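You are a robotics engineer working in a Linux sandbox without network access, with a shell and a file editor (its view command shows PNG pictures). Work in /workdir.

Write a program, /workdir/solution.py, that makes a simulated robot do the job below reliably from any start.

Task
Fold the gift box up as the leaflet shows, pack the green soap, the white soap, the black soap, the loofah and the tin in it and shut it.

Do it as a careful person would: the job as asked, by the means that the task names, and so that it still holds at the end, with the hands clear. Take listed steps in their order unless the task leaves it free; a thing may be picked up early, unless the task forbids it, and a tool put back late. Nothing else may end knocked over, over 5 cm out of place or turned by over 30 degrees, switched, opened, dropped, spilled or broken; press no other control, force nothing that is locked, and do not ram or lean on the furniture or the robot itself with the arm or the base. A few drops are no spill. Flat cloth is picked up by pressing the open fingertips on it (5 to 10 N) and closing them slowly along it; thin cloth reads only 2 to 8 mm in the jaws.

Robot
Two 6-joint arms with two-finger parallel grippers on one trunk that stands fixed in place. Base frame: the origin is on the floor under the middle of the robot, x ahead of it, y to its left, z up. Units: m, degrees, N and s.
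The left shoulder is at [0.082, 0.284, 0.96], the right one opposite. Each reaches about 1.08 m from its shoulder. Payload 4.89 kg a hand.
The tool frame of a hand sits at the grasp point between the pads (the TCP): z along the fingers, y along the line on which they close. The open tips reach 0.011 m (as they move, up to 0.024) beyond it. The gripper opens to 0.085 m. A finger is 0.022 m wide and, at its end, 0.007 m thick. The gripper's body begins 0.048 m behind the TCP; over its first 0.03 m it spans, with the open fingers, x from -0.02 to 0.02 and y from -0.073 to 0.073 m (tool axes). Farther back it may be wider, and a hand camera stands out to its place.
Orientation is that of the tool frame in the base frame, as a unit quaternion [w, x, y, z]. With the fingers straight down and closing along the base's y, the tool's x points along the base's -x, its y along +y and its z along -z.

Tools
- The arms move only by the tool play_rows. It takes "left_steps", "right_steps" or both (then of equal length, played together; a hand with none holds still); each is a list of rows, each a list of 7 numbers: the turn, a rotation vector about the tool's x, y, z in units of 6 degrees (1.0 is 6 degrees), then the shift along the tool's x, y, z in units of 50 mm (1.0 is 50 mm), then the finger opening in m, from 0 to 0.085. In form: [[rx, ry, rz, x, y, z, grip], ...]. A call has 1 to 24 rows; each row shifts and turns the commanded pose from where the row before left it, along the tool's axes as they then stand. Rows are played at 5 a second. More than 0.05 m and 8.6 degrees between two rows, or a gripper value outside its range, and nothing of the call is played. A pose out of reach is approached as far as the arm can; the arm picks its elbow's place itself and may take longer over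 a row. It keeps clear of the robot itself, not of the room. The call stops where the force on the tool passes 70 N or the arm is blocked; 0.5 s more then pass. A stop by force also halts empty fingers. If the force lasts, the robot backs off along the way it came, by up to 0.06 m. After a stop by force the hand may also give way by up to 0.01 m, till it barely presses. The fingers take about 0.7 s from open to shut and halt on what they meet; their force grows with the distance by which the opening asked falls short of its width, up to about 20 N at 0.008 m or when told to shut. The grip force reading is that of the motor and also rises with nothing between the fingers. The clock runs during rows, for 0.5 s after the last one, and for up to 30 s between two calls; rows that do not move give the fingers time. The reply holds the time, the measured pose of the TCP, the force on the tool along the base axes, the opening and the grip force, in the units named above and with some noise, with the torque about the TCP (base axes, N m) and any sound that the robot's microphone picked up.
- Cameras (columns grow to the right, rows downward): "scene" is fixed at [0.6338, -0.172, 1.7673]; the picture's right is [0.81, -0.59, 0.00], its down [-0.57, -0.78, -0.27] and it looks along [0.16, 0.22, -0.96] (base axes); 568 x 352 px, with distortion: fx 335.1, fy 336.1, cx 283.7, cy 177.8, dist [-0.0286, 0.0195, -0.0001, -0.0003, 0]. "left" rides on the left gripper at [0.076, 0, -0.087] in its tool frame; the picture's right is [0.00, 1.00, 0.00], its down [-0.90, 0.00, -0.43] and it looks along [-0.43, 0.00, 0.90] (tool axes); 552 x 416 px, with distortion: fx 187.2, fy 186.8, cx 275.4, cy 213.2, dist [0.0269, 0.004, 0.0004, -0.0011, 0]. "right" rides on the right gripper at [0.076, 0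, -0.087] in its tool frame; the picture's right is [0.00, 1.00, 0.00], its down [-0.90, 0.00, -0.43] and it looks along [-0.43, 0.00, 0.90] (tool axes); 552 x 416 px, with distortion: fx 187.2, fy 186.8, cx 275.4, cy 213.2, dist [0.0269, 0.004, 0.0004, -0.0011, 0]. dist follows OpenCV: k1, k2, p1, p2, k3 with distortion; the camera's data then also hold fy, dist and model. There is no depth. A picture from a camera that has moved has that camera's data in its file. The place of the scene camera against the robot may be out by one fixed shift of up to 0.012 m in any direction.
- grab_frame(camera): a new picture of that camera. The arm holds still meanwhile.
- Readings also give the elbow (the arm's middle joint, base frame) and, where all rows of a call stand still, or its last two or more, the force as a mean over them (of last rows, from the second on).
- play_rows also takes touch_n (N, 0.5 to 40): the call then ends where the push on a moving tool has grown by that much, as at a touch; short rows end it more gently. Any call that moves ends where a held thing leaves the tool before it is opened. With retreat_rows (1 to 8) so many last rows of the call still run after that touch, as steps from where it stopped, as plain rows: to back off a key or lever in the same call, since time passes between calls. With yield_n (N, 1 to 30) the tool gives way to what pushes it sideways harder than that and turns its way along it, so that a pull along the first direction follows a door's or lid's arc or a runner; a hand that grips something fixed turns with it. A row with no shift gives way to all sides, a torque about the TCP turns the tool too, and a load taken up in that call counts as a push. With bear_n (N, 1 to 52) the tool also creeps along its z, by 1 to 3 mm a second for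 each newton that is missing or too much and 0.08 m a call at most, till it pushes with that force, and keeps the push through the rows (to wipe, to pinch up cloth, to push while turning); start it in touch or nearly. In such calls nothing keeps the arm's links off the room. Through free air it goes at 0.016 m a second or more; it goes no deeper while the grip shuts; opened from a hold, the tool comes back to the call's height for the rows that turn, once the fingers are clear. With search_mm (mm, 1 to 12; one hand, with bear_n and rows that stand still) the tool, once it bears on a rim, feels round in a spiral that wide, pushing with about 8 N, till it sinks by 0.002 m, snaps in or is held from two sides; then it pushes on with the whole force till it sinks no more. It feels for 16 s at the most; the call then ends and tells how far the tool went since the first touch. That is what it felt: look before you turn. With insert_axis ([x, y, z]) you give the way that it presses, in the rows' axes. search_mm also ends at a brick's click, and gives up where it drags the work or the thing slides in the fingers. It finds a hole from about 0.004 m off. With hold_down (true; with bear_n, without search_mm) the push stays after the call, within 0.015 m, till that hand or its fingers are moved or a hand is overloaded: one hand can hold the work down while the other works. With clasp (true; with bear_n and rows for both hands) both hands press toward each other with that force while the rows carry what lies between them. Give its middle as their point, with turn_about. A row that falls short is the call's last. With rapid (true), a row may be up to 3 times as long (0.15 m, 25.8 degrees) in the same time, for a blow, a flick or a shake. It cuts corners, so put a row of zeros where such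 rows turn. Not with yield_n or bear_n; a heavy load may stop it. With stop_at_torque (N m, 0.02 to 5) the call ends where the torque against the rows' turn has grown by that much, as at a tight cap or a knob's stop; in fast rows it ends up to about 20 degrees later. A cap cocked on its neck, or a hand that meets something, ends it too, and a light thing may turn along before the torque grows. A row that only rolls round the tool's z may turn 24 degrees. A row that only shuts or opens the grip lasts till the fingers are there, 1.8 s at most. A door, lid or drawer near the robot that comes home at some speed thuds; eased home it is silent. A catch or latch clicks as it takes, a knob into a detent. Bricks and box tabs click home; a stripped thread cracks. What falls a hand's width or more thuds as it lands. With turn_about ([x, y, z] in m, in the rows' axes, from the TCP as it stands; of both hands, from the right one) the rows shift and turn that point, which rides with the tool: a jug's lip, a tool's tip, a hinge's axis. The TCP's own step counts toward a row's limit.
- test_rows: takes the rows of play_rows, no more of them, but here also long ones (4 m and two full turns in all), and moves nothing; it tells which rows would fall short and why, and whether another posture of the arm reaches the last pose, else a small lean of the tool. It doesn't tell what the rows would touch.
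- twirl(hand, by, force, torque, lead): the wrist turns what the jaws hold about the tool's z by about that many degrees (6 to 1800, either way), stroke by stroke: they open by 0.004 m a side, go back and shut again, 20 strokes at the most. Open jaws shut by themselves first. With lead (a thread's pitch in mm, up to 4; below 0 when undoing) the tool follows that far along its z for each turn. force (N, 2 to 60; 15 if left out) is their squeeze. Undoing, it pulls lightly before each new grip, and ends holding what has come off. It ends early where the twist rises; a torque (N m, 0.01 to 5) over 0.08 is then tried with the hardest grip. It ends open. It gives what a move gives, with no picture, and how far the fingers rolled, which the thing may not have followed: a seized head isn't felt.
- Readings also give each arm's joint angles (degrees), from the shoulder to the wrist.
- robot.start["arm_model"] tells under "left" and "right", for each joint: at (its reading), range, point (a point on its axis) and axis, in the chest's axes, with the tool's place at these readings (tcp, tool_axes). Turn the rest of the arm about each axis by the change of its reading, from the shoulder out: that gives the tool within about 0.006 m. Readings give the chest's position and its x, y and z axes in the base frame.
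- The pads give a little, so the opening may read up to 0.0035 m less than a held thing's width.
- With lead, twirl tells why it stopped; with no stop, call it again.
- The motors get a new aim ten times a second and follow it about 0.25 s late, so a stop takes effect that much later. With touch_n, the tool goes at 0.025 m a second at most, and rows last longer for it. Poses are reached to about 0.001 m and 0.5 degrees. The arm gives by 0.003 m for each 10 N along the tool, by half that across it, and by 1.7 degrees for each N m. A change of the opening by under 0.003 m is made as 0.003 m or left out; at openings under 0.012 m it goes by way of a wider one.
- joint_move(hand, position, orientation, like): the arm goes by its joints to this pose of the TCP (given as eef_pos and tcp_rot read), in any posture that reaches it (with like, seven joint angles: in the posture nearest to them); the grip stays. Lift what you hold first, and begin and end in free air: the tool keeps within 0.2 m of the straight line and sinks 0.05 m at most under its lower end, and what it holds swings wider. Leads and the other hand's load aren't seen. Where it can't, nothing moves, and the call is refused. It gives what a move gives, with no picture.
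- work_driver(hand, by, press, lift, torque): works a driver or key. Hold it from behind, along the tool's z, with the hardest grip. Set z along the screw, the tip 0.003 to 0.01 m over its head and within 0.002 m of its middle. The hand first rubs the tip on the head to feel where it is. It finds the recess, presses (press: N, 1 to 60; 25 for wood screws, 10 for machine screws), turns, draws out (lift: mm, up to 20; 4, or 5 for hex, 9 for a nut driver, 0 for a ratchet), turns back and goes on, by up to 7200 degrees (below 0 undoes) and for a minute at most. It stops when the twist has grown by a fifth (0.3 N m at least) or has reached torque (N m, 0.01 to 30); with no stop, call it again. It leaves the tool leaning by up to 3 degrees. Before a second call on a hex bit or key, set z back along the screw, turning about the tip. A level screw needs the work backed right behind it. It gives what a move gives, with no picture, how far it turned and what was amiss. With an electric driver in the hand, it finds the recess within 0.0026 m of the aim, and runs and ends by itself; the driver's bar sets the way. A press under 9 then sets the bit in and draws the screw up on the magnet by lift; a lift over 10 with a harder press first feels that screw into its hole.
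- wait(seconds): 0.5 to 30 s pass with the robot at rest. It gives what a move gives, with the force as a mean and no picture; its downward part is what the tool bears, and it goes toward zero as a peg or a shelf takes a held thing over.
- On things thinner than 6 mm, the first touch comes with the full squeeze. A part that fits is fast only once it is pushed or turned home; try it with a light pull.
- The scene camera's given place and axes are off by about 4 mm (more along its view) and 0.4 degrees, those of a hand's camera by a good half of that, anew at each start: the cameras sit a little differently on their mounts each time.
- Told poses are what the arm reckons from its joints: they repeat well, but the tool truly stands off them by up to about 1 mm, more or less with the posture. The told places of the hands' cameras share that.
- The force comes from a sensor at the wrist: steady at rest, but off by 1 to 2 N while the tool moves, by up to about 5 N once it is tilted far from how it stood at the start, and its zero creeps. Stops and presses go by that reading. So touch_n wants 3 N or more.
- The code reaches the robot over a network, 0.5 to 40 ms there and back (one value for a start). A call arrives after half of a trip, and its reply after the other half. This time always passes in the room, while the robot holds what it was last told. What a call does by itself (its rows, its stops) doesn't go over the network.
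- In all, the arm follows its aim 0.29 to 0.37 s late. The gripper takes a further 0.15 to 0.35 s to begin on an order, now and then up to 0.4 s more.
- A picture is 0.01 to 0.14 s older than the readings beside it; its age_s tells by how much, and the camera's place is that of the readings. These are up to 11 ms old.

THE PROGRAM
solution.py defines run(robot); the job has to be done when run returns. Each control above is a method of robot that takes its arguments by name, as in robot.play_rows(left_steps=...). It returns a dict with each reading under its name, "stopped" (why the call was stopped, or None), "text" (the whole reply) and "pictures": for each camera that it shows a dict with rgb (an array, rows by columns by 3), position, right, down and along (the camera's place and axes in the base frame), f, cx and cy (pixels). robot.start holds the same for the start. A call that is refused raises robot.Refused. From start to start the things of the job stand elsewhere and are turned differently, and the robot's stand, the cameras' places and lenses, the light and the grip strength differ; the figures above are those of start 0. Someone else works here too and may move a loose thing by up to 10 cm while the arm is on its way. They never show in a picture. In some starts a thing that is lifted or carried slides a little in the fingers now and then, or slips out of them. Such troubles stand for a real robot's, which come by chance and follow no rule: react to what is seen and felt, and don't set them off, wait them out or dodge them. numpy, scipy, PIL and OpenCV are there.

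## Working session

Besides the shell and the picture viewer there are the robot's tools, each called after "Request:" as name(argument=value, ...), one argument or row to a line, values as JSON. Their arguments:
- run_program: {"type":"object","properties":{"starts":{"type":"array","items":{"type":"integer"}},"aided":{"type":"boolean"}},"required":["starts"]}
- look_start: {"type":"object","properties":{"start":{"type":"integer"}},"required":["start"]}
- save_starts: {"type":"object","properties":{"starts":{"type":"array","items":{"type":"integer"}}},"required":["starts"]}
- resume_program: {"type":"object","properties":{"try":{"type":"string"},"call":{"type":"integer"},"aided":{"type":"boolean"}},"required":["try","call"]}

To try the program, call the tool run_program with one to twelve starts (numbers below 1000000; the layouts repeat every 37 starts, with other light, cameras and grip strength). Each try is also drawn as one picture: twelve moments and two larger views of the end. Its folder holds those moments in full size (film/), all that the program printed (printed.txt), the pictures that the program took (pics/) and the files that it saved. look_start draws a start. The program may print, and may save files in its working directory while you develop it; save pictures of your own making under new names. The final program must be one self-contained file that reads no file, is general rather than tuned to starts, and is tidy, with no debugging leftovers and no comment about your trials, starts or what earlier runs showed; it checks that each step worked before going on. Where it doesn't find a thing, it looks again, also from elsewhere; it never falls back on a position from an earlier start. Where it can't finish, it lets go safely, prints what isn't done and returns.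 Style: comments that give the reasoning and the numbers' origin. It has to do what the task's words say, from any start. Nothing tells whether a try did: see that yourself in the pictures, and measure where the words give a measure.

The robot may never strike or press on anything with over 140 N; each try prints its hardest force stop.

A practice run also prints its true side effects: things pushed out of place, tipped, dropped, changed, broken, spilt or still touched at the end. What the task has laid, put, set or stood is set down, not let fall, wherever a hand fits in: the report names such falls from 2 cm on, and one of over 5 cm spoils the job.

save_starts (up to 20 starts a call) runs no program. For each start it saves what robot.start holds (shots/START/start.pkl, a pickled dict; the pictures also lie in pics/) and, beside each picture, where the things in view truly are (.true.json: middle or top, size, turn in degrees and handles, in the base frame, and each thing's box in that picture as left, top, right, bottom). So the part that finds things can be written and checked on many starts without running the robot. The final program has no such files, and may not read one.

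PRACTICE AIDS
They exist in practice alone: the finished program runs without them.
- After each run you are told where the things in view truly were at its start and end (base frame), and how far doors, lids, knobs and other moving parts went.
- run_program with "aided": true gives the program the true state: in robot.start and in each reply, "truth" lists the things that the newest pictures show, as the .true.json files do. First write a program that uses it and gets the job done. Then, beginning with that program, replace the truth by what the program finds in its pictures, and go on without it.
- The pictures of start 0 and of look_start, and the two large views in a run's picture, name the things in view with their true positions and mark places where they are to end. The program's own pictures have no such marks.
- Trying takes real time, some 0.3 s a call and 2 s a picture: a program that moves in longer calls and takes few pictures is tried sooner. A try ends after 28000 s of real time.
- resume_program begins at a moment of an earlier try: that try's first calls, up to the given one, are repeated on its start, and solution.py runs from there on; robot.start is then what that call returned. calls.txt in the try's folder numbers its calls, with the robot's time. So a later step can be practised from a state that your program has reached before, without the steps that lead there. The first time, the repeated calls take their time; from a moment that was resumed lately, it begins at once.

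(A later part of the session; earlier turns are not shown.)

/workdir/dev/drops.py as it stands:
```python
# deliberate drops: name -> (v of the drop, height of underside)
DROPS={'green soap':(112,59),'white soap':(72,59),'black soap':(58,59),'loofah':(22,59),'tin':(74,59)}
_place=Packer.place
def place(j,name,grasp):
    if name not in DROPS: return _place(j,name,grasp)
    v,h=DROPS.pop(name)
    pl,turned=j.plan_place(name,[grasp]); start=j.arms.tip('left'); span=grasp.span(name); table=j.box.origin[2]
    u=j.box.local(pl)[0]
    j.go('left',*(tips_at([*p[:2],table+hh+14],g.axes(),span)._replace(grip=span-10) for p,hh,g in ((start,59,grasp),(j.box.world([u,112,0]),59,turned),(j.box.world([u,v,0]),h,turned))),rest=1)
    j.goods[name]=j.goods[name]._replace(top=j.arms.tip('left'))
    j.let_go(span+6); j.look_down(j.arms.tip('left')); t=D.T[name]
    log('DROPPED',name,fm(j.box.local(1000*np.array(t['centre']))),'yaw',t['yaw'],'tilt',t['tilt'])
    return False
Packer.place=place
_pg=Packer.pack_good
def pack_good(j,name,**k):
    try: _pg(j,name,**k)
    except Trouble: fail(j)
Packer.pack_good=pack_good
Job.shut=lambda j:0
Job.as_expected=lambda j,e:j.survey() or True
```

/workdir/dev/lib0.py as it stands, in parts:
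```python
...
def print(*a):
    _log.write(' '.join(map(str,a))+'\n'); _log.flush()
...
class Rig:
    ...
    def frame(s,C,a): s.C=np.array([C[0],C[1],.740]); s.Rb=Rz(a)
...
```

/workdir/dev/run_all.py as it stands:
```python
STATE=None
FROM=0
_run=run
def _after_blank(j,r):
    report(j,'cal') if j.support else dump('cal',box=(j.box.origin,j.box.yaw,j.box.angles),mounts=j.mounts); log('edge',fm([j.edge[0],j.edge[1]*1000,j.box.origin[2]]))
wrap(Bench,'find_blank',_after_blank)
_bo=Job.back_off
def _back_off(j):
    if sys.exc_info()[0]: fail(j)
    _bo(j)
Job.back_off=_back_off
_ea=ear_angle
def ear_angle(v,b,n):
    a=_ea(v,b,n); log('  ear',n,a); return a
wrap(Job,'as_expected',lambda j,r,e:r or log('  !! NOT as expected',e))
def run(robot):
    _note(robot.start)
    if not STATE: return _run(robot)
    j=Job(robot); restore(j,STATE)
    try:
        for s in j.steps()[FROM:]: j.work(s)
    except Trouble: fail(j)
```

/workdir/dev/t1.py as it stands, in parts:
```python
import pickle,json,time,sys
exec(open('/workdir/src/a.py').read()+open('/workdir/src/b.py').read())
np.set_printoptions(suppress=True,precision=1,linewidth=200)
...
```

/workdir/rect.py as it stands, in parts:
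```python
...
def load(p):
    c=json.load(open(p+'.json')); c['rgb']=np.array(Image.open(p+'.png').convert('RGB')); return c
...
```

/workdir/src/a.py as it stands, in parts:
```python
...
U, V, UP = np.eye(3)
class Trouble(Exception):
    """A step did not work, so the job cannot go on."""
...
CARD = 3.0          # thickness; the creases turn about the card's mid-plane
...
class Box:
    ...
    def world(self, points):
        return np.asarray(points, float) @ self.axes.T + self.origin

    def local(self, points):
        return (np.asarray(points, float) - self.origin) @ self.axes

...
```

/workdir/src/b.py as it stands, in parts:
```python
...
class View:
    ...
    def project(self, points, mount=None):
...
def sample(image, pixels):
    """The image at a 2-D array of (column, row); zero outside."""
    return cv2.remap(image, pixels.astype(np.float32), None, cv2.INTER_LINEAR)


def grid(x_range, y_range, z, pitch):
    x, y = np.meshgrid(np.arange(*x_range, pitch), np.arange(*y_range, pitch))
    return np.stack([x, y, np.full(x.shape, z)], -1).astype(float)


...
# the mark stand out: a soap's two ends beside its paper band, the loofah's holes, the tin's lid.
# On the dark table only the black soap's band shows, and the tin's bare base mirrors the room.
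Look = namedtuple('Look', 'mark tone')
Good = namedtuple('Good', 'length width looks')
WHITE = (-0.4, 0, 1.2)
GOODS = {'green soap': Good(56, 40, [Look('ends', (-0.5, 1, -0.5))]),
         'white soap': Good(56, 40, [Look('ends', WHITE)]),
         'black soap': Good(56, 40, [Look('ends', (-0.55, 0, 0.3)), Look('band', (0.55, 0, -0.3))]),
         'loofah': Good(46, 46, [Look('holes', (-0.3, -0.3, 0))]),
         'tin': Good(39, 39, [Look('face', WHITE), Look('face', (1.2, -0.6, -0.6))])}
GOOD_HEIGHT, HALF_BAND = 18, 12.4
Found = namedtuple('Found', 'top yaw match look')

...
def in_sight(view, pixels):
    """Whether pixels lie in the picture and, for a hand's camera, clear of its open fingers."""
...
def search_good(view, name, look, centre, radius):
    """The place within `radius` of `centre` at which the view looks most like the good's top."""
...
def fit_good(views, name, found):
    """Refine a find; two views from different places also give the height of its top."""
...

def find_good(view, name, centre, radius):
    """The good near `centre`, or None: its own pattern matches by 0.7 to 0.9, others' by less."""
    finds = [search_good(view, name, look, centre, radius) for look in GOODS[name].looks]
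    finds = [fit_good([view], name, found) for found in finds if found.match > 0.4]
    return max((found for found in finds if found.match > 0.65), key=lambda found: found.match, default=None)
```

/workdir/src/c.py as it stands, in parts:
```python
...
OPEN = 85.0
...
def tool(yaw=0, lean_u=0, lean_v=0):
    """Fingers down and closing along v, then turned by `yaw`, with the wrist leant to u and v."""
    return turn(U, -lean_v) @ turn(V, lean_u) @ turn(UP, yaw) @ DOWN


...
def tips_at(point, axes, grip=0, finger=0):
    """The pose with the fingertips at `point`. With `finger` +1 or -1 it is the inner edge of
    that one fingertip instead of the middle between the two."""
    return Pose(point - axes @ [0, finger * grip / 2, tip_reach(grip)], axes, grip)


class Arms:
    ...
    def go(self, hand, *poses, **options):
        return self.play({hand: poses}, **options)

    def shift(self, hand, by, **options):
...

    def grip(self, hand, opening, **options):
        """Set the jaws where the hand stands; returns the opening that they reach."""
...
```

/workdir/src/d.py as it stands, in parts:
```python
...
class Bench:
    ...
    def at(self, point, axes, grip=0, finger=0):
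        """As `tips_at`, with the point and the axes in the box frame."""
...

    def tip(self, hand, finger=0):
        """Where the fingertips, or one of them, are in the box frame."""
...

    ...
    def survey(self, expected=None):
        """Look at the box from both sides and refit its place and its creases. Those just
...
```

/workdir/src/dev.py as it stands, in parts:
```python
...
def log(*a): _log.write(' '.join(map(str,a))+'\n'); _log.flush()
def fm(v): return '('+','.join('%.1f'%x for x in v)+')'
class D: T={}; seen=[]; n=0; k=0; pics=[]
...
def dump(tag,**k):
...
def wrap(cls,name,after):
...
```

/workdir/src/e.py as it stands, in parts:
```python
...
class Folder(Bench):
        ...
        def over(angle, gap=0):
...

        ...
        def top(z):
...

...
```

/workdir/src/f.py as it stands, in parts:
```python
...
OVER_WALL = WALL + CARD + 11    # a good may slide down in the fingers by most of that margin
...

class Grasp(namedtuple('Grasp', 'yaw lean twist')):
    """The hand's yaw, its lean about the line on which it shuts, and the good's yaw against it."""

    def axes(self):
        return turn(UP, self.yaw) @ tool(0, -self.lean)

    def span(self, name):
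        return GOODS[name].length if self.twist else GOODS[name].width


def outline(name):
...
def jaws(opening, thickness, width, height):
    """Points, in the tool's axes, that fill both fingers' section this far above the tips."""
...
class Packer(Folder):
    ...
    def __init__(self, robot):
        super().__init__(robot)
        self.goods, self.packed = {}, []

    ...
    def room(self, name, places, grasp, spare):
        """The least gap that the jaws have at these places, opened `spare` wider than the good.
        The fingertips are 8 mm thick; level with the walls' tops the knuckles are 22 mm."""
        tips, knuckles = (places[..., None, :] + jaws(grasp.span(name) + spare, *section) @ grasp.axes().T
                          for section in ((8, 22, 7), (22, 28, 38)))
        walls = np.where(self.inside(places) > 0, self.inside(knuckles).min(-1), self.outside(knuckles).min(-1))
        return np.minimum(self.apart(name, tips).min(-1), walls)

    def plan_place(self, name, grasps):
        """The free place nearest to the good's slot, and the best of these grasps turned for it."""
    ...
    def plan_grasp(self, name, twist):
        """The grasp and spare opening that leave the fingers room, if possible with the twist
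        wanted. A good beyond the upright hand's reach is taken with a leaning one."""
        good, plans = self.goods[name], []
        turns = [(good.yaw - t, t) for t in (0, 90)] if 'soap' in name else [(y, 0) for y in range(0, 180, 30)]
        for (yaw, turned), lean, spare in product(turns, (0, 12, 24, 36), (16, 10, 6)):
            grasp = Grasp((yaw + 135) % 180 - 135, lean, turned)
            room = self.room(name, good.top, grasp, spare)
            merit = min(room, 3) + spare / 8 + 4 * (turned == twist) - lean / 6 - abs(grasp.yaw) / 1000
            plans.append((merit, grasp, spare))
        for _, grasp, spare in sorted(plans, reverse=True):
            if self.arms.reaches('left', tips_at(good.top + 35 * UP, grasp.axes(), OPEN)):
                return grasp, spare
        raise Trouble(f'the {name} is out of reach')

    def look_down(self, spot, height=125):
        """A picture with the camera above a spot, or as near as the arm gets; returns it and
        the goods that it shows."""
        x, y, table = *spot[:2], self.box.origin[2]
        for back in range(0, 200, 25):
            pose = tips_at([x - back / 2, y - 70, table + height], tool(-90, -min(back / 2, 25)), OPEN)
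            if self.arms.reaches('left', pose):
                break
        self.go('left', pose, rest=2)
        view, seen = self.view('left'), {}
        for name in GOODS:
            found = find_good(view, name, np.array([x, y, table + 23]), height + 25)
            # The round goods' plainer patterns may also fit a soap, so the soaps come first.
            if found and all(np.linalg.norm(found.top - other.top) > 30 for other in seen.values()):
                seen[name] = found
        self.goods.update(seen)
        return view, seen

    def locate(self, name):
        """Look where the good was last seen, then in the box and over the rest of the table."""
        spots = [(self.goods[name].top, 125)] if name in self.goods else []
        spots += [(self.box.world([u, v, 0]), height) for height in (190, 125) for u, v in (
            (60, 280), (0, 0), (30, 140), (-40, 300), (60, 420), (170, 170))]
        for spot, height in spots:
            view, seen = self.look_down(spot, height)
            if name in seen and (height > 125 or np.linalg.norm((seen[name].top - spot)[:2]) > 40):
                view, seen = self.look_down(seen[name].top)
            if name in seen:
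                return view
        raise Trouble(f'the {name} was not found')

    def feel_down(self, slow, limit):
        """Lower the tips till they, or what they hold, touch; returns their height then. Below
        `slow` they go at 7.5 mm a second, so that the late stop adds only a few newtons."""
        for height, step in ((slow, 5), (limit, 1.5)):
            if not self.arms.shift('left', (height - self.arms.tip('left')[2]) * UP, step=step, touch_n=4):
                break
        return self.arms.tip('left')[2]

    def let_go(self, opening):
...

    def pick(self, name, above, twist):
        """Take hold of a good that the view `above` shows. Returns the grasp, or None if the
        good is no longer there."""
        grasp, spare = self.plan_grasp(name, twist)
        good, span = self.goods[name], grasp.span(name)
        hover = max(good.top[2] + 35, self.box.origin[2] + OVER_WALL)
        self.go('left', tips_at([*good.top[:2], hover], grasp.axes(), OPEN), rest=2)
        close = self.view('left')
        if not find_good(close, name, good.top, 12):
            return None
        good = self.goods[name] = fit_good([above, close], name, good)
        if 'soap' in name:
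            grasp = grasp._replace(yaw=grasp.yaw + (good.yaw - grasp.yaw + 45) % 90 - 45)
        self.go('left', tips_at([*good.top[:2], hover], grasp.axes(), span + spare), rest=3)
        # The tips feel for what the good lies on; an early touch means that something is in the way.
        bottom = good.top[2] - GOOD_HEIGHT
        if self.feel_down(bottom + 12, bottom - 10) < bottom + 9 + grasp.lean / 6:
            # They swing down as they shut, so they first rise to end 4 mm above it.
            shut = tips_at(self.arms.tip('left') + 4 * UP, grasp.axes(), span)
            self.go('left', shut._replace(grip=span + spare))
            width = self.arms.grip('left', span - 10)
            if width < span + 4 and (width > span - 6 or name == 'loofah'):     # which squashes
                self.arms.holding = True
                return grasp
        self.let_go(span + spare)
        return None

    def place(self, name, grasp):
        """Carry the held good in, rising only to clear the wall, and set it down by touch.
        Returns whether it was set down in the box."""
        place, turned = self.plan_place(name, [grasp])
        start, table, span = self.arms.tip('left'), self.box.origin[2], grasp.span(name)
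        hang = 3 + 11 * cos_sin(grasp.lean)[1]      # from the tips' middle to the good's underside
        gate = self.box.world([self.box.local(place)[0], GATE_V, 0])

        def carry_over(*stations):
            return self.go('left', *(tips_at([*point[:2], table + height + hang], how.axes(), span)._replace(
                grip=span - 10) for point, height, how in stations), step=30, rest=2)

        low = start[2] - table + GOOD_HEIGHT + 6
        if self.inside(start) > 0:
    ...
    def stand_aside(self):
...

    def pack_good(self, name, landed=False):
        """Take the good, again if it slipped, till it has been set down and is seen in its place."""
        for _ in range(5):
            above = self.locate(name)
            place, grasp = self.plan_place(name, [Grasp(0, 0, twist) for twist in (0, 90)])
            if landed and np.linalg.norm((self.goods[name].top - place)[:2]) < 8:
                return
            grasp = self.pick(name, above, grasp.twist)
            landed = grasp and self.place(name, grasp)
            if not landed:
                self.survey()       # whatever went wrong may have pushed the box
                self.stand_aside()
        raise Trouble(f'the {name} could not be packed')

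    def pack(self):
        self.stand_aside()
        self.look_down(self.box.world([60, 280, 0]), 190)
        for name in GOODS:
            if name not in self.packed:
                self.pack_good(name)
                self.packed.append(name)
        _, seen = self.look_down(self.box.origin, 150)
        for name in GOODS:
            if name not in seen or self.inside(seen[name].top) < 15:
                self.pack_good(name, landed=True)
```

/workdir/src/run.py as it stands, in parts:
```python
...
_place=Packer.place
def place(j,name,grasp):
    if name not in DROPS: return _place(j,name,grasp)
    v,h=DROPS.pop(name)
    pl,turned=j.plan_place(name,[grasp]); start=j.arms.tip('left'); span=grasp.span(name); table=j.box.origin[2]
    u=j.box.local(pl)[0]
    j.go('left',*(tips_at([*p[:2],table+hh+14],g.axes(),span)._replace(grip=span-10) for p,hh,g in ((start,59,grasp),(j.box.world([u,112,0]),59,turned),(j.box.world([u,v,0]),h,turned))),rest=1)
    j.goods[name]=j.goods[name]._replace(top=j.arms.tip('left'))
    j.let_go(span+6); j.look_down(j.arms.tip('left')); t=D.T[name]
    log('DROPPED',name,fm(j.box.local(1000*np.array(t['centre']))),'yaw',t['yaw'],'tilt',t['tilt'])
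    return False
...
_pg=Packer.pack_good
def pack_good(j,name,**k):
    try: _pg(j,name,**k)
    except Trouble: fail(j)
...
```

```bash
cd /workdir && python3 - <<'E'
s=open('src/b.py').read()
s=s.replace("""# On the dark table only the black soap's band shows, and the tin's bare base mirrors the room.
""","""# On the dark table only the black soap's band shows.
""")
s=s.replace("""[Look('face', WHITE), Look('face', (1.2, -0.6, -0.6))]""","[Look('face', WHITE)]")
s=s.replace("""Found = namedtuple('Found', 'top yaw match look')""","""Found = namedtuple('Found', 'top yaw match look size', defaults=[None])""")
a=s.index("def find_good")
s=s[:a]+'''def find_good(view, name, centre, radius, least=0.7):
    """The good near `centre`, or None: its own pattern matches by 0.7 to 0.9, others' by less."""
    finds = [search_good(view, name, look, centre, radius) for look in GOODS[name].looks]
    finds = [fit_good([view], name, found) for found in finds if found.match > 0.4]
    return max((found for found in finds if found.match > least), key=lambda found: found.match, default=None)


# Where a good that slips may come to rest, in the box frame and level with a packed good's top.
PATCH_PITCH = 1.5
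PATCH = grid((-112, 200), (-75, 245), CARD + GOOD_HEIGHT, PATCH_PITCH)


def find_change(before, after, skip):
    """The largest spot of a good's size at which two pictures of the patch differ in log colour:
    its middle, the direction of its length, and its length and width. None if there is none."""
    change = after - before - np.median(after - before, (0, 1))
    # Shade changes the brightness alone, so brightness counts only a quarter.
    change = np.linalg.norm(change - 0.75 * change.mean(-1, keepdims=True), axis=-1)
    # Opening drops the thin edges of things that shifted; closing bridges a soap's brown band.
    spots = cv2.morphologyEx(np.uint8((change > 0.14) & ~skip), cv2.MORPH_OPEN, np.ones((5, 5), np.uint8))
    spots = cv2.morphologyEx(spots, cv2.MORPH_CLOSE, np.ones((19, 19), np.uint8))
    frames = [cv2.minAreaRect(PATCH[rim[:, 0, 1], rim[:, 0, 0], :2].astype(np.float32))
              for rim in cv2.findContours(spots, cv2.RETR_EXTERNAL, cv2.CHAIN_APPROX_SIMPLE)[0]]
    frames = [frame for frame in frames if 28 < max(frame[1]) < 90 and min(frame[1]) > 12]
    if not frames:
        return None
    middle, (along, across), yaw = max(frames, key=lambda frame: np.prod(frame[1]))
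    return middle, yaw + 90 * (across > along), sorted((along, across), reverse=True)
'''
open('src/b.py','w').write(s)

s=open('src/f.py').read()
s=s.replace('''class Grasp(namedtuple('Grasp', 'yaw lean twist')):
    """The hand's yaw, its lean about the line on which it shuts, and the good's yaw against it."""
''','''class Grasp(namedtuple('Grasp', 'yaw lean twist span')):
    """The hand's yaw, its lean about the line on which it shuts, the good's yaw against it,
    and the good's size between the jaws."""
''')
s=s.replace('''
    def span(self, name):
        return GOODS[name].length if self.twist else GOODS[name].width
''','')
s=s.replace("self.goods, self.packed = {}, []","self.goods, self.before, self.packed = {}, {}, []")
s=s.replace("jaws(grasp.span(name) + spare,","jaws(grasp.span + spare,")
s=s.replace('''        turns = [(good.yaw - t, t) for t in (0, 90)] if 'soap' in name else [(y, 0) for y in range(0, 180, 30)]
        for (yaw, turned), lean, spare in product(turns, (0, 12, 24, 36), (16, 10, 6)):
            grasp = Grasp((yaw + 135) % 180 - 135, lean, turned)
''','''        length, width = good.size or GOODS[name][:2]
        turns = [(yaw, 0) for yaw in range(0, 180, 30)] if length == width else [(good.yaw, 0), (good.yaw - 90, 90)]
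        for (yaw, turned), lean, spare in product(turns, (0, 12, 24, 36), (16, 10, 6)):
            grasp = Grasp((yaw + 135) % 180 - 135, lean, turned, length if turned else width)
''')
s=s.replace('''            # The round goods' plainer patterns may also fit a soap, so the soaps come first.
            if found and all(np.linalg.norm(found.top - other.top) > 30 for other in seen.values()):
''','''            # The round goods' plainer patterns may also fit a soap, so the soaps come first.
            if found and found.top[0] > self.edge[0] and all(
                    np.linalg.norm(found.top - other.top) > 30 for other in seen.values()):
''')
a=s.index("    def locate"); b=s.index("    def feel_down")
s=s[:a]+'''    def overview(self):
        """The patch in log colours, seen from above the front wall so that this hides nothing."""
        self.go('left', self.at([0, 6, 220], tool(-90, 0, -8), OPEN), rest=2)
        view = self.view('left')
        pixels = view.project(self.box.world(PATCH))
        return np.log(sample(cv2.GaussianBlur(view.rgb, (0, 0), 0.8), pixels) + 12) * in_sight(view, pixels)[..., None]

    def find_fallen(self, name):
        """A good that has tumbled may not show its mark, but it shows as a change in the patch."""
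        before, origin = self.before[name]
        change = find_change(before, self.overview(), np.linalg.norm((PATCH - origin)[..., :2], axis=-1) < 45)
        if change:
            middle, yaw, (along, across) = change
            length, width, _ = GOODS[name]
            size = (length if along > 50 else width, GOOD_HEIGHT) if across < 34 else (length, width)
            return Found(self.box.world([*middle, CARD + GOOD_HEIGHT]), self.box.yaw + yaw, 0, None, size)
        return None

    def locate(self, name):
        """Look where the good was last seen, then for where it fell, then all over the table.
        Returns the view from above that shows it, or None if it is known only as a change."""
        def shown(spot, height=125):
            view, seen = self.look_down(spot, height)
            if name in seen and (height > 125 or np.linalg.norm((seen[name].top - spot)[:2]) > 40):
                view, seen = self.look_down(seen[name].top)
            return view if name in seen else None

        view = name in self.goods and shown(self.goods[name].top)
        fallen = not view and name in self.before and self.find_fallen(name)
        if fallen:
            self.goods[name] = fallen
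            return shown(fallen.top)
        for height, (u, v) in product((190, 125), ((60, 280), (0, 0), (30, 140), (-40, 300), (60, 420), (170, 170))):
            view = view or shown(self.box.world([u, v, 0]), height)
        if not view:
            raise Trouble(f'the {name} was not found')
        return view

'''+s[b:]
a=s.index("    def pick("); b=s.index("    def place(")
s=s[:a]+'''    def pick(self, name, above, twist):
        """Take hold of a good; returns the grasp, or None if that failed. With the view `above`
        a close one checks that the good is still there, and the two give its height."""
        grasp, spare = self.plan_grasp(name, twist)
        good, span = self.goods[name], grasp.span
        hover = max(good.top[2] + 35, self.box.origin[2] + OVER_WALL)
        self.go('left', tips_at([*good.top[:2], hover], grasp.axes(), OPEN), rest=2)
        if above:
            close = self.view('left')
            if not find_good(close, name, good.top, 12, least=0.62):
                return None
            good = self.goods[name] = fit_good([above, close], name, good)
            if 'soap' in name:
                grasp = grasp._replace(yaw=grasp.yaw + (good.yaw - grasp.yaw + 45) % 90 - 45)
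        self.go('left', tips_at([*good.top[:2], hover], grasp.axes(), span + spare), rest=3)
        # The tips feel for what the good lies on; an early touch means that something is in the way.
        bottom = good.top[2] - GOOD_HEIGHT
        if self.feel_down(bottom + 12, bottom - 10) < bottom + 9 + grasp.lean / 6:
            # They swing down as they shut, so they first rise to end 4 mm above it.
            shut = tips_at(self.arms.tip('left') + 4 * UP, grasp.axes(), span)
            self.go('left', shut._replace(grip=span + spare))
            width = self.arms.grip('left', span - 10)
            if width < span + 4 and (width > span - 6 or name == 'loofah'):     # which squashes
                self.arms.holding = True
                return grasp
        self.let_go(span + spare)
        return None

    def lay_flat(self, name):
        """Take a good that stands on edge or leans, and lower it onto the free table tilted by
        35 degrees, well past the 25 at which it tips over."""
        grasp, spare = self.plan_grasp(name, 0)
        place, table, opening = self.goods[name].top, self.box.origin[2], grasp.span + spare + 4
        self.go('left', tips_at([*place[:2], table + 75], grasp.axes(), opening), rest=2)
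        self.feel_down(table + 25, table + 14)
        self.arms.shift('left', 3 * UP)
        width = self.arms.grip('left', 0, step=5)
        if width > 6:
            self.arms.holding = True
            self.arms.shift('left', 60 * UP, step=20)
            axes = tool(grasp.twist - 90, -35)
            if self.arms.holding and self.go('left', *(self.at([-10, 145, 80], how, width)._replace(grip=0)
                                                       for how in (tool(grasp.twist - 90), axes)), step=30, rest=2):
                self.feel_down(table + 30, table)
        self.goods[name] = self.goods[name]._replace(top=self.arms.tip('left'))
        self.let_go(max(opening, width + 8))

'''+s[b:]
s=s.replace("self.box.origin[2], grasp.span(name)\n        hang","self.box.origin[2], grasp.span\n        hang")
a=s.index("    def pack_good"); b=s.index("    def pack(self)")
s=s[:a]+'''    def pack_good(self, name, landed=False):
        """Take the good, again if it slipped, till it has been set down and is seen in its place."""
        length, width, _ = GOODS[name]
        missed = None
        for _ in range(7):
            above = self.locate(name)
            good = self.goods[name]
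            if name not in self.before:
                self.before[name] = self.overview(), self.box.local(good.top)
            place, grasp = self.plan_place(name, [Grasp(0, 0, 0, width), Grasp(0, 0, 90, length)])
            if landed and np.linalg.norm((good.top - place)[:2]) < 8:
                return
            # The tin's bare base mirrors the room, so it may lie flat and yet not be known.
            if above or name == 'tin' and good.size == (length, width):
                # A good that the close view missed, though it has not moved, is taken without it.
                unmoved = missed and np.linalg.norm((good.top - missed.top)[:2]) < 4
                grasp = self.pick(name, not unmoved and above, grasp.twist)
                missed = not grasp and good
                landed = grasp and self.place(name, grasp)
            else:
                self.lay_flat(name)
                landed = False
            if not landed:
                self.survey()       # whatever went wrong may have pushed the box
                self.stand_aside()
        raise Trouble(f'the {name} could not be packed')

'''+s[b:]
open('src/f.py','w').write(s)
s=open('dev/drops.py').read()
s=s.replace("grasp.span(name)","grasp.span")
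s+='''
wrap(Packer,'find_fallen',lambda j,r,n:log('  fallen',r and (fm(j.box.local(r.top)),round(r.yaw-j.box.yaw),r.size),'true',fm(j.box.local(1000*np.array(D.T[n]['centre']))),D.T[n]['yaw'],D.T[n]['tilt']))
wrap(Packer,'lay_flat',lambda j,r,n:log('  laid #%d'%D.n,n))
_fc=find_change
def find_change(b,a,k):
    r=_fc(b,a,k); pickle.dump((b,a,k),open('chg%03d.pk'%D.n,'wb')); log('  change',r and [fm(np.atleast_1d(x)) for x in r]); return r
'''
open('dev/drops.py','w').write(s)
E
grep -n "span(" src/*.py; cat dev/run_all.py dev/drops.py > src/run.py; ./B 055_start13 174 10
```

```text
src/run.py:29:    pl,turned=j.plan_place(name,[grasp]); start=j.arms.tip('left'); span=grasp.span(name); table=j.box.origin[2]
```

Request:
resume_program(
  try="055_start13",
  call=174,
  aided=true,
)

```text
start 13: the program ran to its end; ended at 896 s after 325 calls; force stops 0; side effects: none; picture: runs/057_start13/film.png
truly, at the start (base frame, m): gift box middle [0.814, -0.025, 0.741], turned -178.0 degrees; green soap middle [0.738, 0.286, 0.758], turned -99.0 degrees; gift box inside top [0.814, -0.027, 0.743], turned -178.0 degrees; white soap middle [0.824, 0.266, 0.758], turned -110.0 degrees; black soap middle [0.909, 0.246, 0.758], turned -98.0 degrees; loofah middle [0.891, 0.335, 0.758], turned -103.0 degrees; tin middle [0.794, 0.358, 0.758], turned -103.0 degrees; gift box right back ear middle [0.698, -0.122, 0.741], turned to 0.0 degrees (shut 90.0, open 0.0); gift box right side middle [0.694, -0.029, 0.741], turned to 0.0 degrees (shut 90.0, open 0.0); gift box right lid wing middle [0.71, -0.214, 0.741], turned to 0.0 degrees (shut 90.0, open 0.0); goods board middle [0.832, 0.303, 0.744], turned -103.0 degrees; gift box right front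 ear middle [0.692, 0.068, 0.741], turned to -0.0 degrees (shut 90.0, open 0.0); gift box back wall middle [0.816, -0.119, 0.741], turned to -0.0 degrees (shut 90.0, open 0.0); gift box lid middle [0.819, -0.208, 0.741], turned to 0.0 degrees (shut 90.0, open 0.0); gift box inner wall middle [0.809, 0.121, 0.741], turned to 0.0 degrees (shut 90.0, open 0.0)
truly, at the end (base frame, m): gift box middle [0.74, 0.005, 0.741], turned -180.0 degrees; green soap middle [0.689, -0.022, 0.752], turned -90.0 degrees; gift box inside top [0.74, 0.004, 0.743], turned -180.0 degrees; white soap middle [0.787, -0.022, 0.752], turned 90.0 degrees; black soap middle [0.706, 0.032, 0.752], turned -180.0 degrees; loofah middle [0.736, -0.027, 0.752], turned -41.0 degrees; tin middle [0.78, 0.033, 0.752], turned 99.0 degrees; gift box lid flap middle [0.74, -0.197, 0.874], turned to 65.8 degrees (shut 90.0, open 0.0); gift box wall top middle [0.74, 0.074, 0.787], turned to 88.9 degrees (shut 90.0, open 0.0); gift box front wall middle [0.74, 0.077, 0.764], turned to 89.4 degrees (shut 90.0, open 0.0); gift box inner wall middle [0.74, 0.07, 0.765], turned to 90.1 degrees (shut 90.0, open 0.0); gift box lid middle [0.74, -0.151, 0.814], turned to -0.2 degrees (shut 90.0, open 0.0); gift box right front ear middle [0.672, 0.074, 0.764], turned to 89.6 degrees (shut 90.0, open 0.0); gift box left lid wing middle [0.832, -0.143, 0.828], turned to 87.4 degrees (shut 90.0, open 0.0); gift box right lid wing middle [0.647, -0.143, 0.828], turned to 87.3 degrees (shut 90.0, open 0.0); gift box left side middle [0.836, 0.005, 0.764], turned to 89.7 degrees (shut 90.0, open 0.0)
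truly, parts that move: gift box right back ear turns from 90 (shut) to 0 (open) degrees: 0 at the start, 0 to 89.5 on the way, 89.5 at the end; gift box right side turns from 90 (shut) to 0 (open) degrees: 0 at the start, 0 to 90.2 on the way, 90.2 at the end; gift box right lid wing turns from 90 (shut) to 0 (open) degrees: 0 at the start, 0 to 87.3 on the way, 87.3 at the end; gift box right front ear turns from 90 (shut) to 0 (open) degrees: -0 at the start, -0 to 89.6 on the way, 89.6 at the end; gift box back wall turns from 90 (shut) to 0 (open) degrees: -0 at the start, -0 to 40.6 on the way, 40.4 at the end; gift box lid turns from 90 (shut) to 0 (open) degrees: 0 at the start, -0.2 to 0 on the way, -0.2 at the end; gift box inner wall turns from 90 (shut) to 0 (open) degrees: 0 at the start, 0 to 90.1 on the way, 90.1 at the end; gift box lid flap turns from 90 (shut) to 0 (open) degrees: 65.8 at the start, 65.8 to 65.8 on the way, 65.8 at the end
```

```bash
cd /workdir; ./L 1 'DROP|locate|pick|Trouble|!!|fallen|laid|change|grip' | cut -c1-130 | grep -v 'grip l [34]'
```

```text
== 057_start13
locate #181 t=401 green true=(-3.4,278.1,27.0) y-99 tilt0 err=(0.4,0.7,-4.0) m=0.80
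  pick (-99.5,0.0,0.0,40.0) green true=(-3.4,278.1,27.0) y-99 tilt0 err=(-0.2,0.6,-2.4) m=0.78 w=40.2 (-3.7,278.6,11.2)
DROPPED green soap (-50.9,111.9,9.0) yaw -92.0 tilt 0
locate #204 t=434 green true=(-50.9,112.1,18.0) y-92 tilt0 err=(0.3,0.5,5.0) m=0.77
  pick (-92.0,0.0,0.0,40.0) green true=(-50.9,112.1,18.0) y-92 tilt0 err=(0.1,0.5,0.1) m=0.78 w=40.2 (-50.6,113.1,3.1)
locate #220 t=460 green true=(-50.5,-26.9,21.0) y-90 tilt0 err=(1.3,0.6,2.0) m=0.76
locate #223 t=465 white true=(82.7,258.5,27.0) y-110 tilt0 err=(0.2,0.7,-4.0) m=0.88
  pick (-110.5,0.0,0.0,40.0) white true=(83.7,257.5,27.0) y-111 tilt0 err=(-1.2,1.6,-2.5) m=0.81 w=40.2 (83.1,259.0,11.3)
DROPPED white soap (48.0,141.4,9.0) yaw 90.0 tilt 180
  change ['(47.8,140.2)', '(90.0)', '(52.5,43.5)']
  fallen ('(47.8,140.2,21.0)', 90, (56, 40)) true (48.0,141.1,9.0) 90.0 180
locate #251 t=502 white true=(48.0,141.1,18.0) y90 tilt180 err=(0.7,1.3,5.0) m=0.84
  pick (-90.2,0.0,0.0,40.0) white true=(48.0,141.1,18.0) y90 tilt180 err=(0.2,1.3,-2.4) m=0.83 w=40.2 (48.9,142.6,2.0)
locate #267 t=528 white true=(47.5,-27.9,21.0) y90 tilt180 err=(0.9,1.5,2.0) m=0.88
locate #270 t=532 black true=(167.7,238.4,27.0) y-98 tilt0 err=(1.7,1.2,-4.0) m=0.83
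  pick (-8.6,0.0,90.0,56.0) black true=(167.7,238.4,27.0) y-98 tilt0 err=(1.6,1.3,-4.1) m=0.84 w=56.6 (170.5,240.0,10.6)
DROPPED black soap (-35.7,45.9,23.0) yaw 177.0 tilt 90
  change ['(-35.5,49.5)', '(180.0)', '(63.0,27.0)']
  fallen ('(-35.5,49.5,21.0)', 180, (56, 18)) true (-35.7,46.0,23.0) 177.0 90
locate #298 t=571 black true=(-35.7,46.0,32.0) y177 tilt90 err=(0.2,3.5,-11.0) m=0.00
  grip l 0 -> 56.9 F=26
  laid #310 black soap
locate #317 t=605 black true=(-31.8,143.9,18.0) y-91 tilt0 err=(0.7,1.4,5.0) m=0.82
  pick (-1.4,0.0,90.0,56.0) black true=(-31.8,142.9,18.0) y-91 tilt0 err=(-0.3,2.0,1.3) m=0.81 w=56.2 (-32.9,144.2,1.5)
locate #333 t=634 black true=(-33.6,26.9,21.0) y180 tilt0 err=(1.0,1.4,2.0) m=0.74
locate #336 t=639 loofa true=(149.8,327.3,27.0) y-103 tilt0 err=(0.9,1.3,-4.0) m=0.90
  pick (0.0,0.0,0.0,46.0) loofa true=(149.8,326.3,27.0) y-103 tilt0 err=(1.1,2.3,-0.1) m=0.86 w=37.1 (150.5,328.5,11.2)
DROPPED loofah (4.4,22.0,25.0) yaw -96.0 tilt 46
  change ['(-9.2,25.5)', '(90.0)', '(33.0,16.5)']
  fallen ('(-9.3,25.5,21.0)', 90, (46, 18)) true (4.4,22.4,25.0) -96.0 46
locate #364 t=680 loofa true=(4.4,22.4,34.0) y-96 tilt46 err=(-13.7,3.1,-13.0) m=0.00
  grip l 0 -> 41.0 F=26
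  laid #375 loofah
locate #382 t=711 loofa true=(-1.8,142.8,36.0) y-99 tilt0 err=(1.4,1.0,-13.0) m=0.91
  pick (0.0,0.0,0.0,46.0) loofa true=(-1.8,140.8,37.0) y-99 tilt0 err=(1.0,3.0,-1.2) m=0.87 w=40.6 (-0.7,142.4,11.4)
locate #404 t=748 loofa true=(-1.6,114.0,36.0) y-99 tilt0 err=(0.3,1.0,-13.0) m=0.92
  pick (-60.0,0.0,0.0,46.0) loofa true=(-2.6,114.0,37.0) y-100 tilt1 err=(1.3,1.0,-1.8) m=0.88 w=37.4 (-1.9,115.5,20.3)
locate #420 t=776 loofa true=(-3.3,-32.0,21.0) y-41 tilt0 err=(1.0,1.4,2.0) m=0.87
locate #423 t=781 tin true=(53.8,353.1,27.0) y-103 tilt0 err=(0.4,0.8,-4.0) m=0.86
  grip l 29 -> 38.6 F=21
  pick (0.0,0.0,0.0,39.0) tin true=(53.8,352.1,27.0) y-103 tilt0 err=(0.3,1.8,-4.4) m=0.77 w=38.6 (52.2,354.3,11.0)
DROPPED tin (40.3,135.1,9.0) yaw -170.0 tilt 180
locate #446 t=816 tin true=(40.2,134.9,18.0) y-170 tilt180 err=(1.3,0.5,5.0) m=0.90
  pick None tin true=(40.2,134.9,18.0) y-170 tilt180 err=(1.3,0.5,5.0) m=0.90 w=85.0 (41.3,135.1,58.6)
locate #456 t=828 tin true=(40.5,134.7,18.0) y-170 tilt180 err=(1.4,0.7,5.0) m=0.90
  grip l 29 -> 38.2 F=20
  pick (0.0,0.0,0.0,39.0) tin true=(40.5,132.7,18.0) y-171 tilt180 err=(1.4,2.7,5.0) m=0.90 w=38.2 (41.5,134.6,2.4)
locate #471 t=857 tin true=(40.8,27.7,21.0) y99 tilt180 err=(1.5,0.7,2.0) m=0.95
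locate #477 t=864 black true=(-24.4,114.6,18.0) y179 tilt0 err=(1.3,0.5,5.0) m=0.84
  pick (-91.5,0.0,90.0,56.0) black true=(-24.4,114.6,18.0) y179 tilt0 err=(0.8,0.8,1.9) m=0.83 w=56.2 (-24.1,116.1,2.2)
locate #493 t=890 black true=(-33.2,26.6,21.0) y-180 tilt0 err=(1.3,0.8,2.0) m=0.74
```

```bash
cd /workdir && cat > dev/chg.py <<'E'
import sys,glob,pickle,numpy as np,cv2
from PIL import Image
rows=[]
for f in sorted(glob.glob('/workdir/runs/%s*/chg*.pk'%sys.argv[1]))[:5]:
    b,a,k=pickle.load(open(f,'rb')); c=a-b-np.median(a-b,(0,1)); m=np.linalg.norm(c-0.75*c.mean(-1,keepdims=True),axis=-1)
    g=np.repeat((m*700).clip(0,255)[...,None],3,2); g[m>0.14,2]=0
    rows.append(np.vstack([(np.exp(a)-12).clip(0,255)[::-1],g[::-1]]))
im=Image.fromarray(np.hstack(rows).astype(np.uint8)); im.resize((int(im.width*1.7),int(im.height*1.7))).save('/workdir/pics/a.png')
E
python3 dev/chg.py 057
```

```text
(no output)
```

View /workdir/pics/a.png

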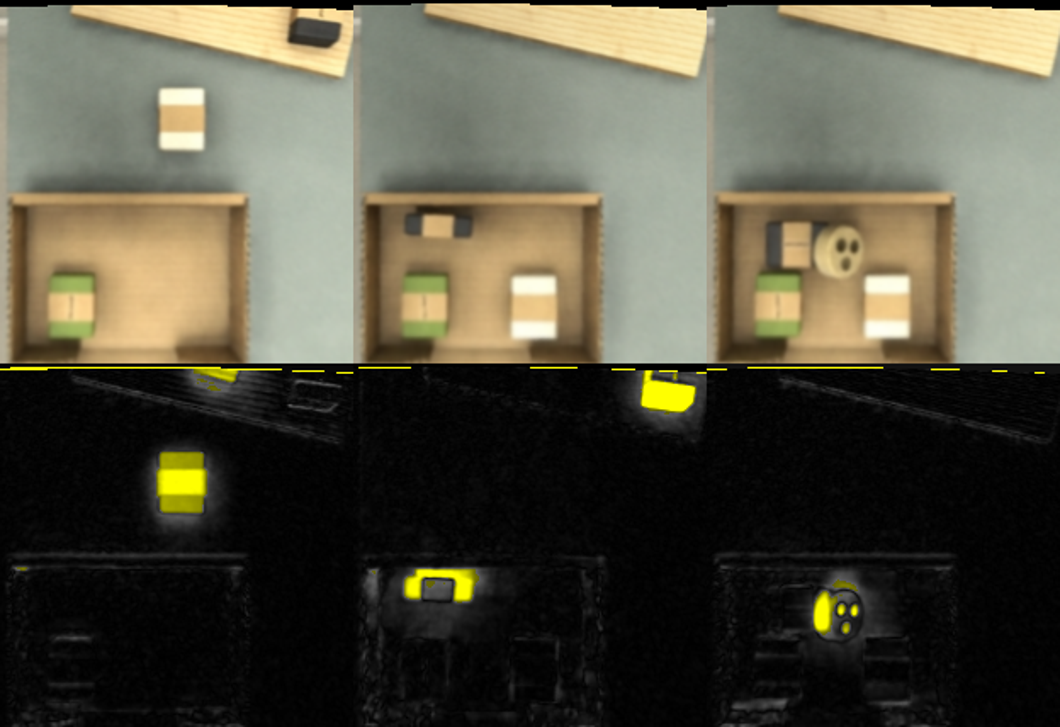

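```bash
cd /workdir && cat > dev/chg.py <<'E'
import sys,glob,pickle,numpy as np,cv2
from PIL import Image
rows=[]
for f in sorted(glob.glob('/workdir/runs/%s*/chg*.pk'%sys.argv[1]))[:5]:
    b,a,k=pickle.load(open(f,'rb')); c=a-b-np.median(a-b,(0,1))
    out=[]
    for m,t in((np.abs(c@[-0.7,1,-0.3]),0.04),(np.linalg.norm(c-0.9*c.mean(-1,keepdims=True),axis=-1),0.07)):
        g=np.repeat((m/t*100).clip(0,255)[...,None],3,2); g[m>t,2]=0; out.append(g[::-1])
    rows.append(np.vstack(out))
im=Image.fromarray(np.hstack(rows).astype(np.uint8)); im.resize((int(im.width*1.7),int(im.height*1.7))).save('/workdir/pics/a.png')
E
python3 dev/chg.py 057
```

```text
(no output)
```

View /workdir/pics/a.png

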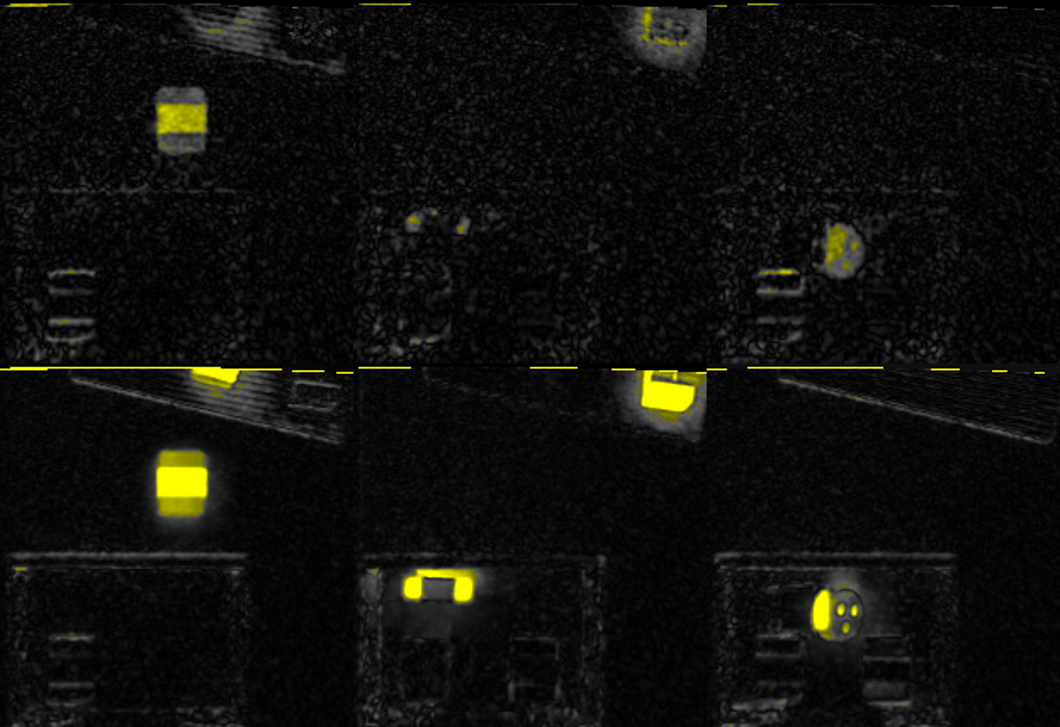

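```bash
cd /workdir && python3 - <<'E'
s=open('src/b.py').read()
s=s.replace('''    # Shade changes the brightness alone, so brightness counts only a quarter.
    change = np.linalg.norm(change - 0.75 * change.mean(-1, keepdims=True), axis=-1)
''','''    # Shade changes the brightness alone, so that counts little. The loofah differs from card
    # only by a yellower hue, by about 0.03.
    change = np.hypot(np.linalg.norm(change - 0.8 * change.mean(-1, keepdims=True), axis=-1) / 0.13,
                      cv2.GaussianBlur(change @ [-0.7, 1, -0.3], (0, 0), 1.5) / 0.024)
''').replace("np.uint8((change > 0.14) & ~skip)","np.uint8((change > 1) & ~skip)")
open('src/b.py','w').write(s)
E
python3 - <<'E'
import sys; sys.path.insert(0,'/workdir/dev')
from t8 import *
for f in sorted(glob.glob('/workdir/runs/057*/chg*.pk')):
    b,a,k=pickle.load(open(f,'rb')); r=find_change(b,a,k); print([np.round(x) for x in r])
E
sed -i "s/^DROPS=.*/DROPS={'green soap':(56,59),'white soap':(48,59),'black soap':(29,59),'loofah':(54,59),'tin':(57,59)}/" dev/drops.py; cat dev/run_all.py dev/drops.py > src/run.py; ./B 055_start16 173 10
```

```text
[array([ 48., 138.]), np.float64(90.0), array([57., 46.])]
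[array([-36.,  50.]), np.float64(180.0), array([62., 27.])]
[array([ 3., 26.]), np.float64(90.0), array([48., 40.])]
```

Request:
resume_program(
  try="055_start16",
  call=173,
  aided=true,
)

```text
start 16: the program ran to its end; ended at 1083 s after 467 calls; force stops 0; side effects: tin was let fall 4 cm into its place; picture: runs/058_start16/film.png
truly, at the start (base frame, m): gift box middle [0.805, 0.001, 0.741], turned -176.0 degrees; green soap middle [0.731, 0.274, 0.758], turned -85.0 degrees; gift box inside top [0.806, -0.001, 0.743], turned -176.0 degrees; white soap middle [0.819, 0.276, 0.758], turned -96.0 degrees; black soap middle [0.907, 0.277, 0.758], turned -84.0 degrees; loofah middle [0.867, 0.36, 0.758], turned -89.0 degrees; tin middle [0.767, 0.357, 0.758], turned -89.0 degrees; goods board middle [0.818, 0.314, 0.744], turned -89.0 degrees; gift box right back ear middle [0.693, -0.1, 0.741], turned to 0.0 degrees (shut 90.0, open 0.0); gift box right side middle [0.686, -0.007, 0.741], turned to 0.0 degrees (shut 90.0, open 0.0); gift box right lid wing middle [0.709, -0.192, 0.741], turned to 0.0 degrees (shut 90.0, open 0.0); gift box right front ear middle [0.68, 0.09, 0.741], turned to -0.0 degrees (shut 90.0, open 0.0); gift box inner wall middle [0.796, 0.146, 0.741], turned to 0.0 degrees (shut 90.0, open 0.0); gift box back wall middle [0.812, -0.093, 0.741], turned to -0.0 degrees (shut 90.0, open 0.0); gift box wall top middle [0.797, 0.121, 0.741], turned to -0.0 degrees (shut 90.0, open 0.0); gift box lid middle [0.818, -0.182, 0.741], turned to 0.0 degrees (shut 90.0, open 0.0)
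truly, at the end (base frame, m): gift box middle [0.743, 0.01, 0.741], turned -180.0 degrees; green soap middle [0.695, -0.017, 0.752], turned 90.0 degrees; gift box inside top [0.743, 0.009, 0.743], turned -180.0 degrees; white soap middle [0.784, -0.017, 0.752], turned -83.0 degrees; black soap middle [0.707, 0.038, 0.752], turned 179.0 degrees; loofah middle [0.783, 0.034, 0.752], turned 137.0 degrees; tin middle [0.752, 0.056, 0.771], turned -101.0 degrees; gift box lid flap middle [0.744, -0.196, 0.87], turned to 65.6 degrees (shut 90.0, open 0.0); gift box wall top middle [0.743, 0.079, 0.787], turned to 90.4 degrees (shut 90.0, open 0.0); gift box front wall middle [0.743, 0.082, 0.764], turned to 89.4 degrees (shut 90.0, open 0.0); gift box inner wall middle [0.743, 0.075, 0.764], turned to 88.7 degrees (shut 90.0, open 0.0); gift box lid middle [0.744, -0.148, 0.811], turned to -0.5 degrees (shut 90.0, open 0.0); gift box right front ear middle [0.676, 0.079, 0.764], turned to 89.6 degrees (shut 90.0, open 0.0); gift box left lid wing middle [0.836, -0.14, 0.826], turned to 87.5 degrees (shut 90.0, open 0.0); gift box right lid wing middle [0.651, -0.14, 0.826], turned to 87.4 degrees (shut 90.0, open 0.0); gift box left side middle [0.84, 0.01, 0.764], turned to 90.7 degrees (shut 90.0, open 0.0)
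truly, parts that move: gift box right back ear turns from 90 (shut) to 0 (open) degrees: 0 at the start, -58.9 to 151.8 on the way, 88.7 at the end; gift box right side turns from 90 (shut) to 0 (open) degrees: 0 at the start, 0 to 154.6 on the way, 90.5 at the end; gift box right lid wing turns from 90 (shut) to 0 (open) degrees: 0 at the start, -0.2 to 148.6 on the way, 87.4 at the end; gift box right front ear turns from 90 (shut) to 0 (open) degrees: -0 at the start, -59 to 153.6 on the way, 89.6 at the end; gift box inner wall turns from 90 (shut) to 0 (open) degrees: 0 at the start, 0 to 109.8 on the way, 88.7 at the end; gift box back wall turns from 90 (shut) to 0 (open) degrees: -0 at the start, -0 to 90.7 on the way, 39 at the end; gift box wall top turns from 90 (shut) to 0 (open) degrees: -0 at the start, -0 to 98.6 on the way, 90.4 at the end; gift box lid turns from 90 (shut) to 0 (open) degrees: 0 at the start, -0.5 to 4.9 on the way, -0.5 at the end
```

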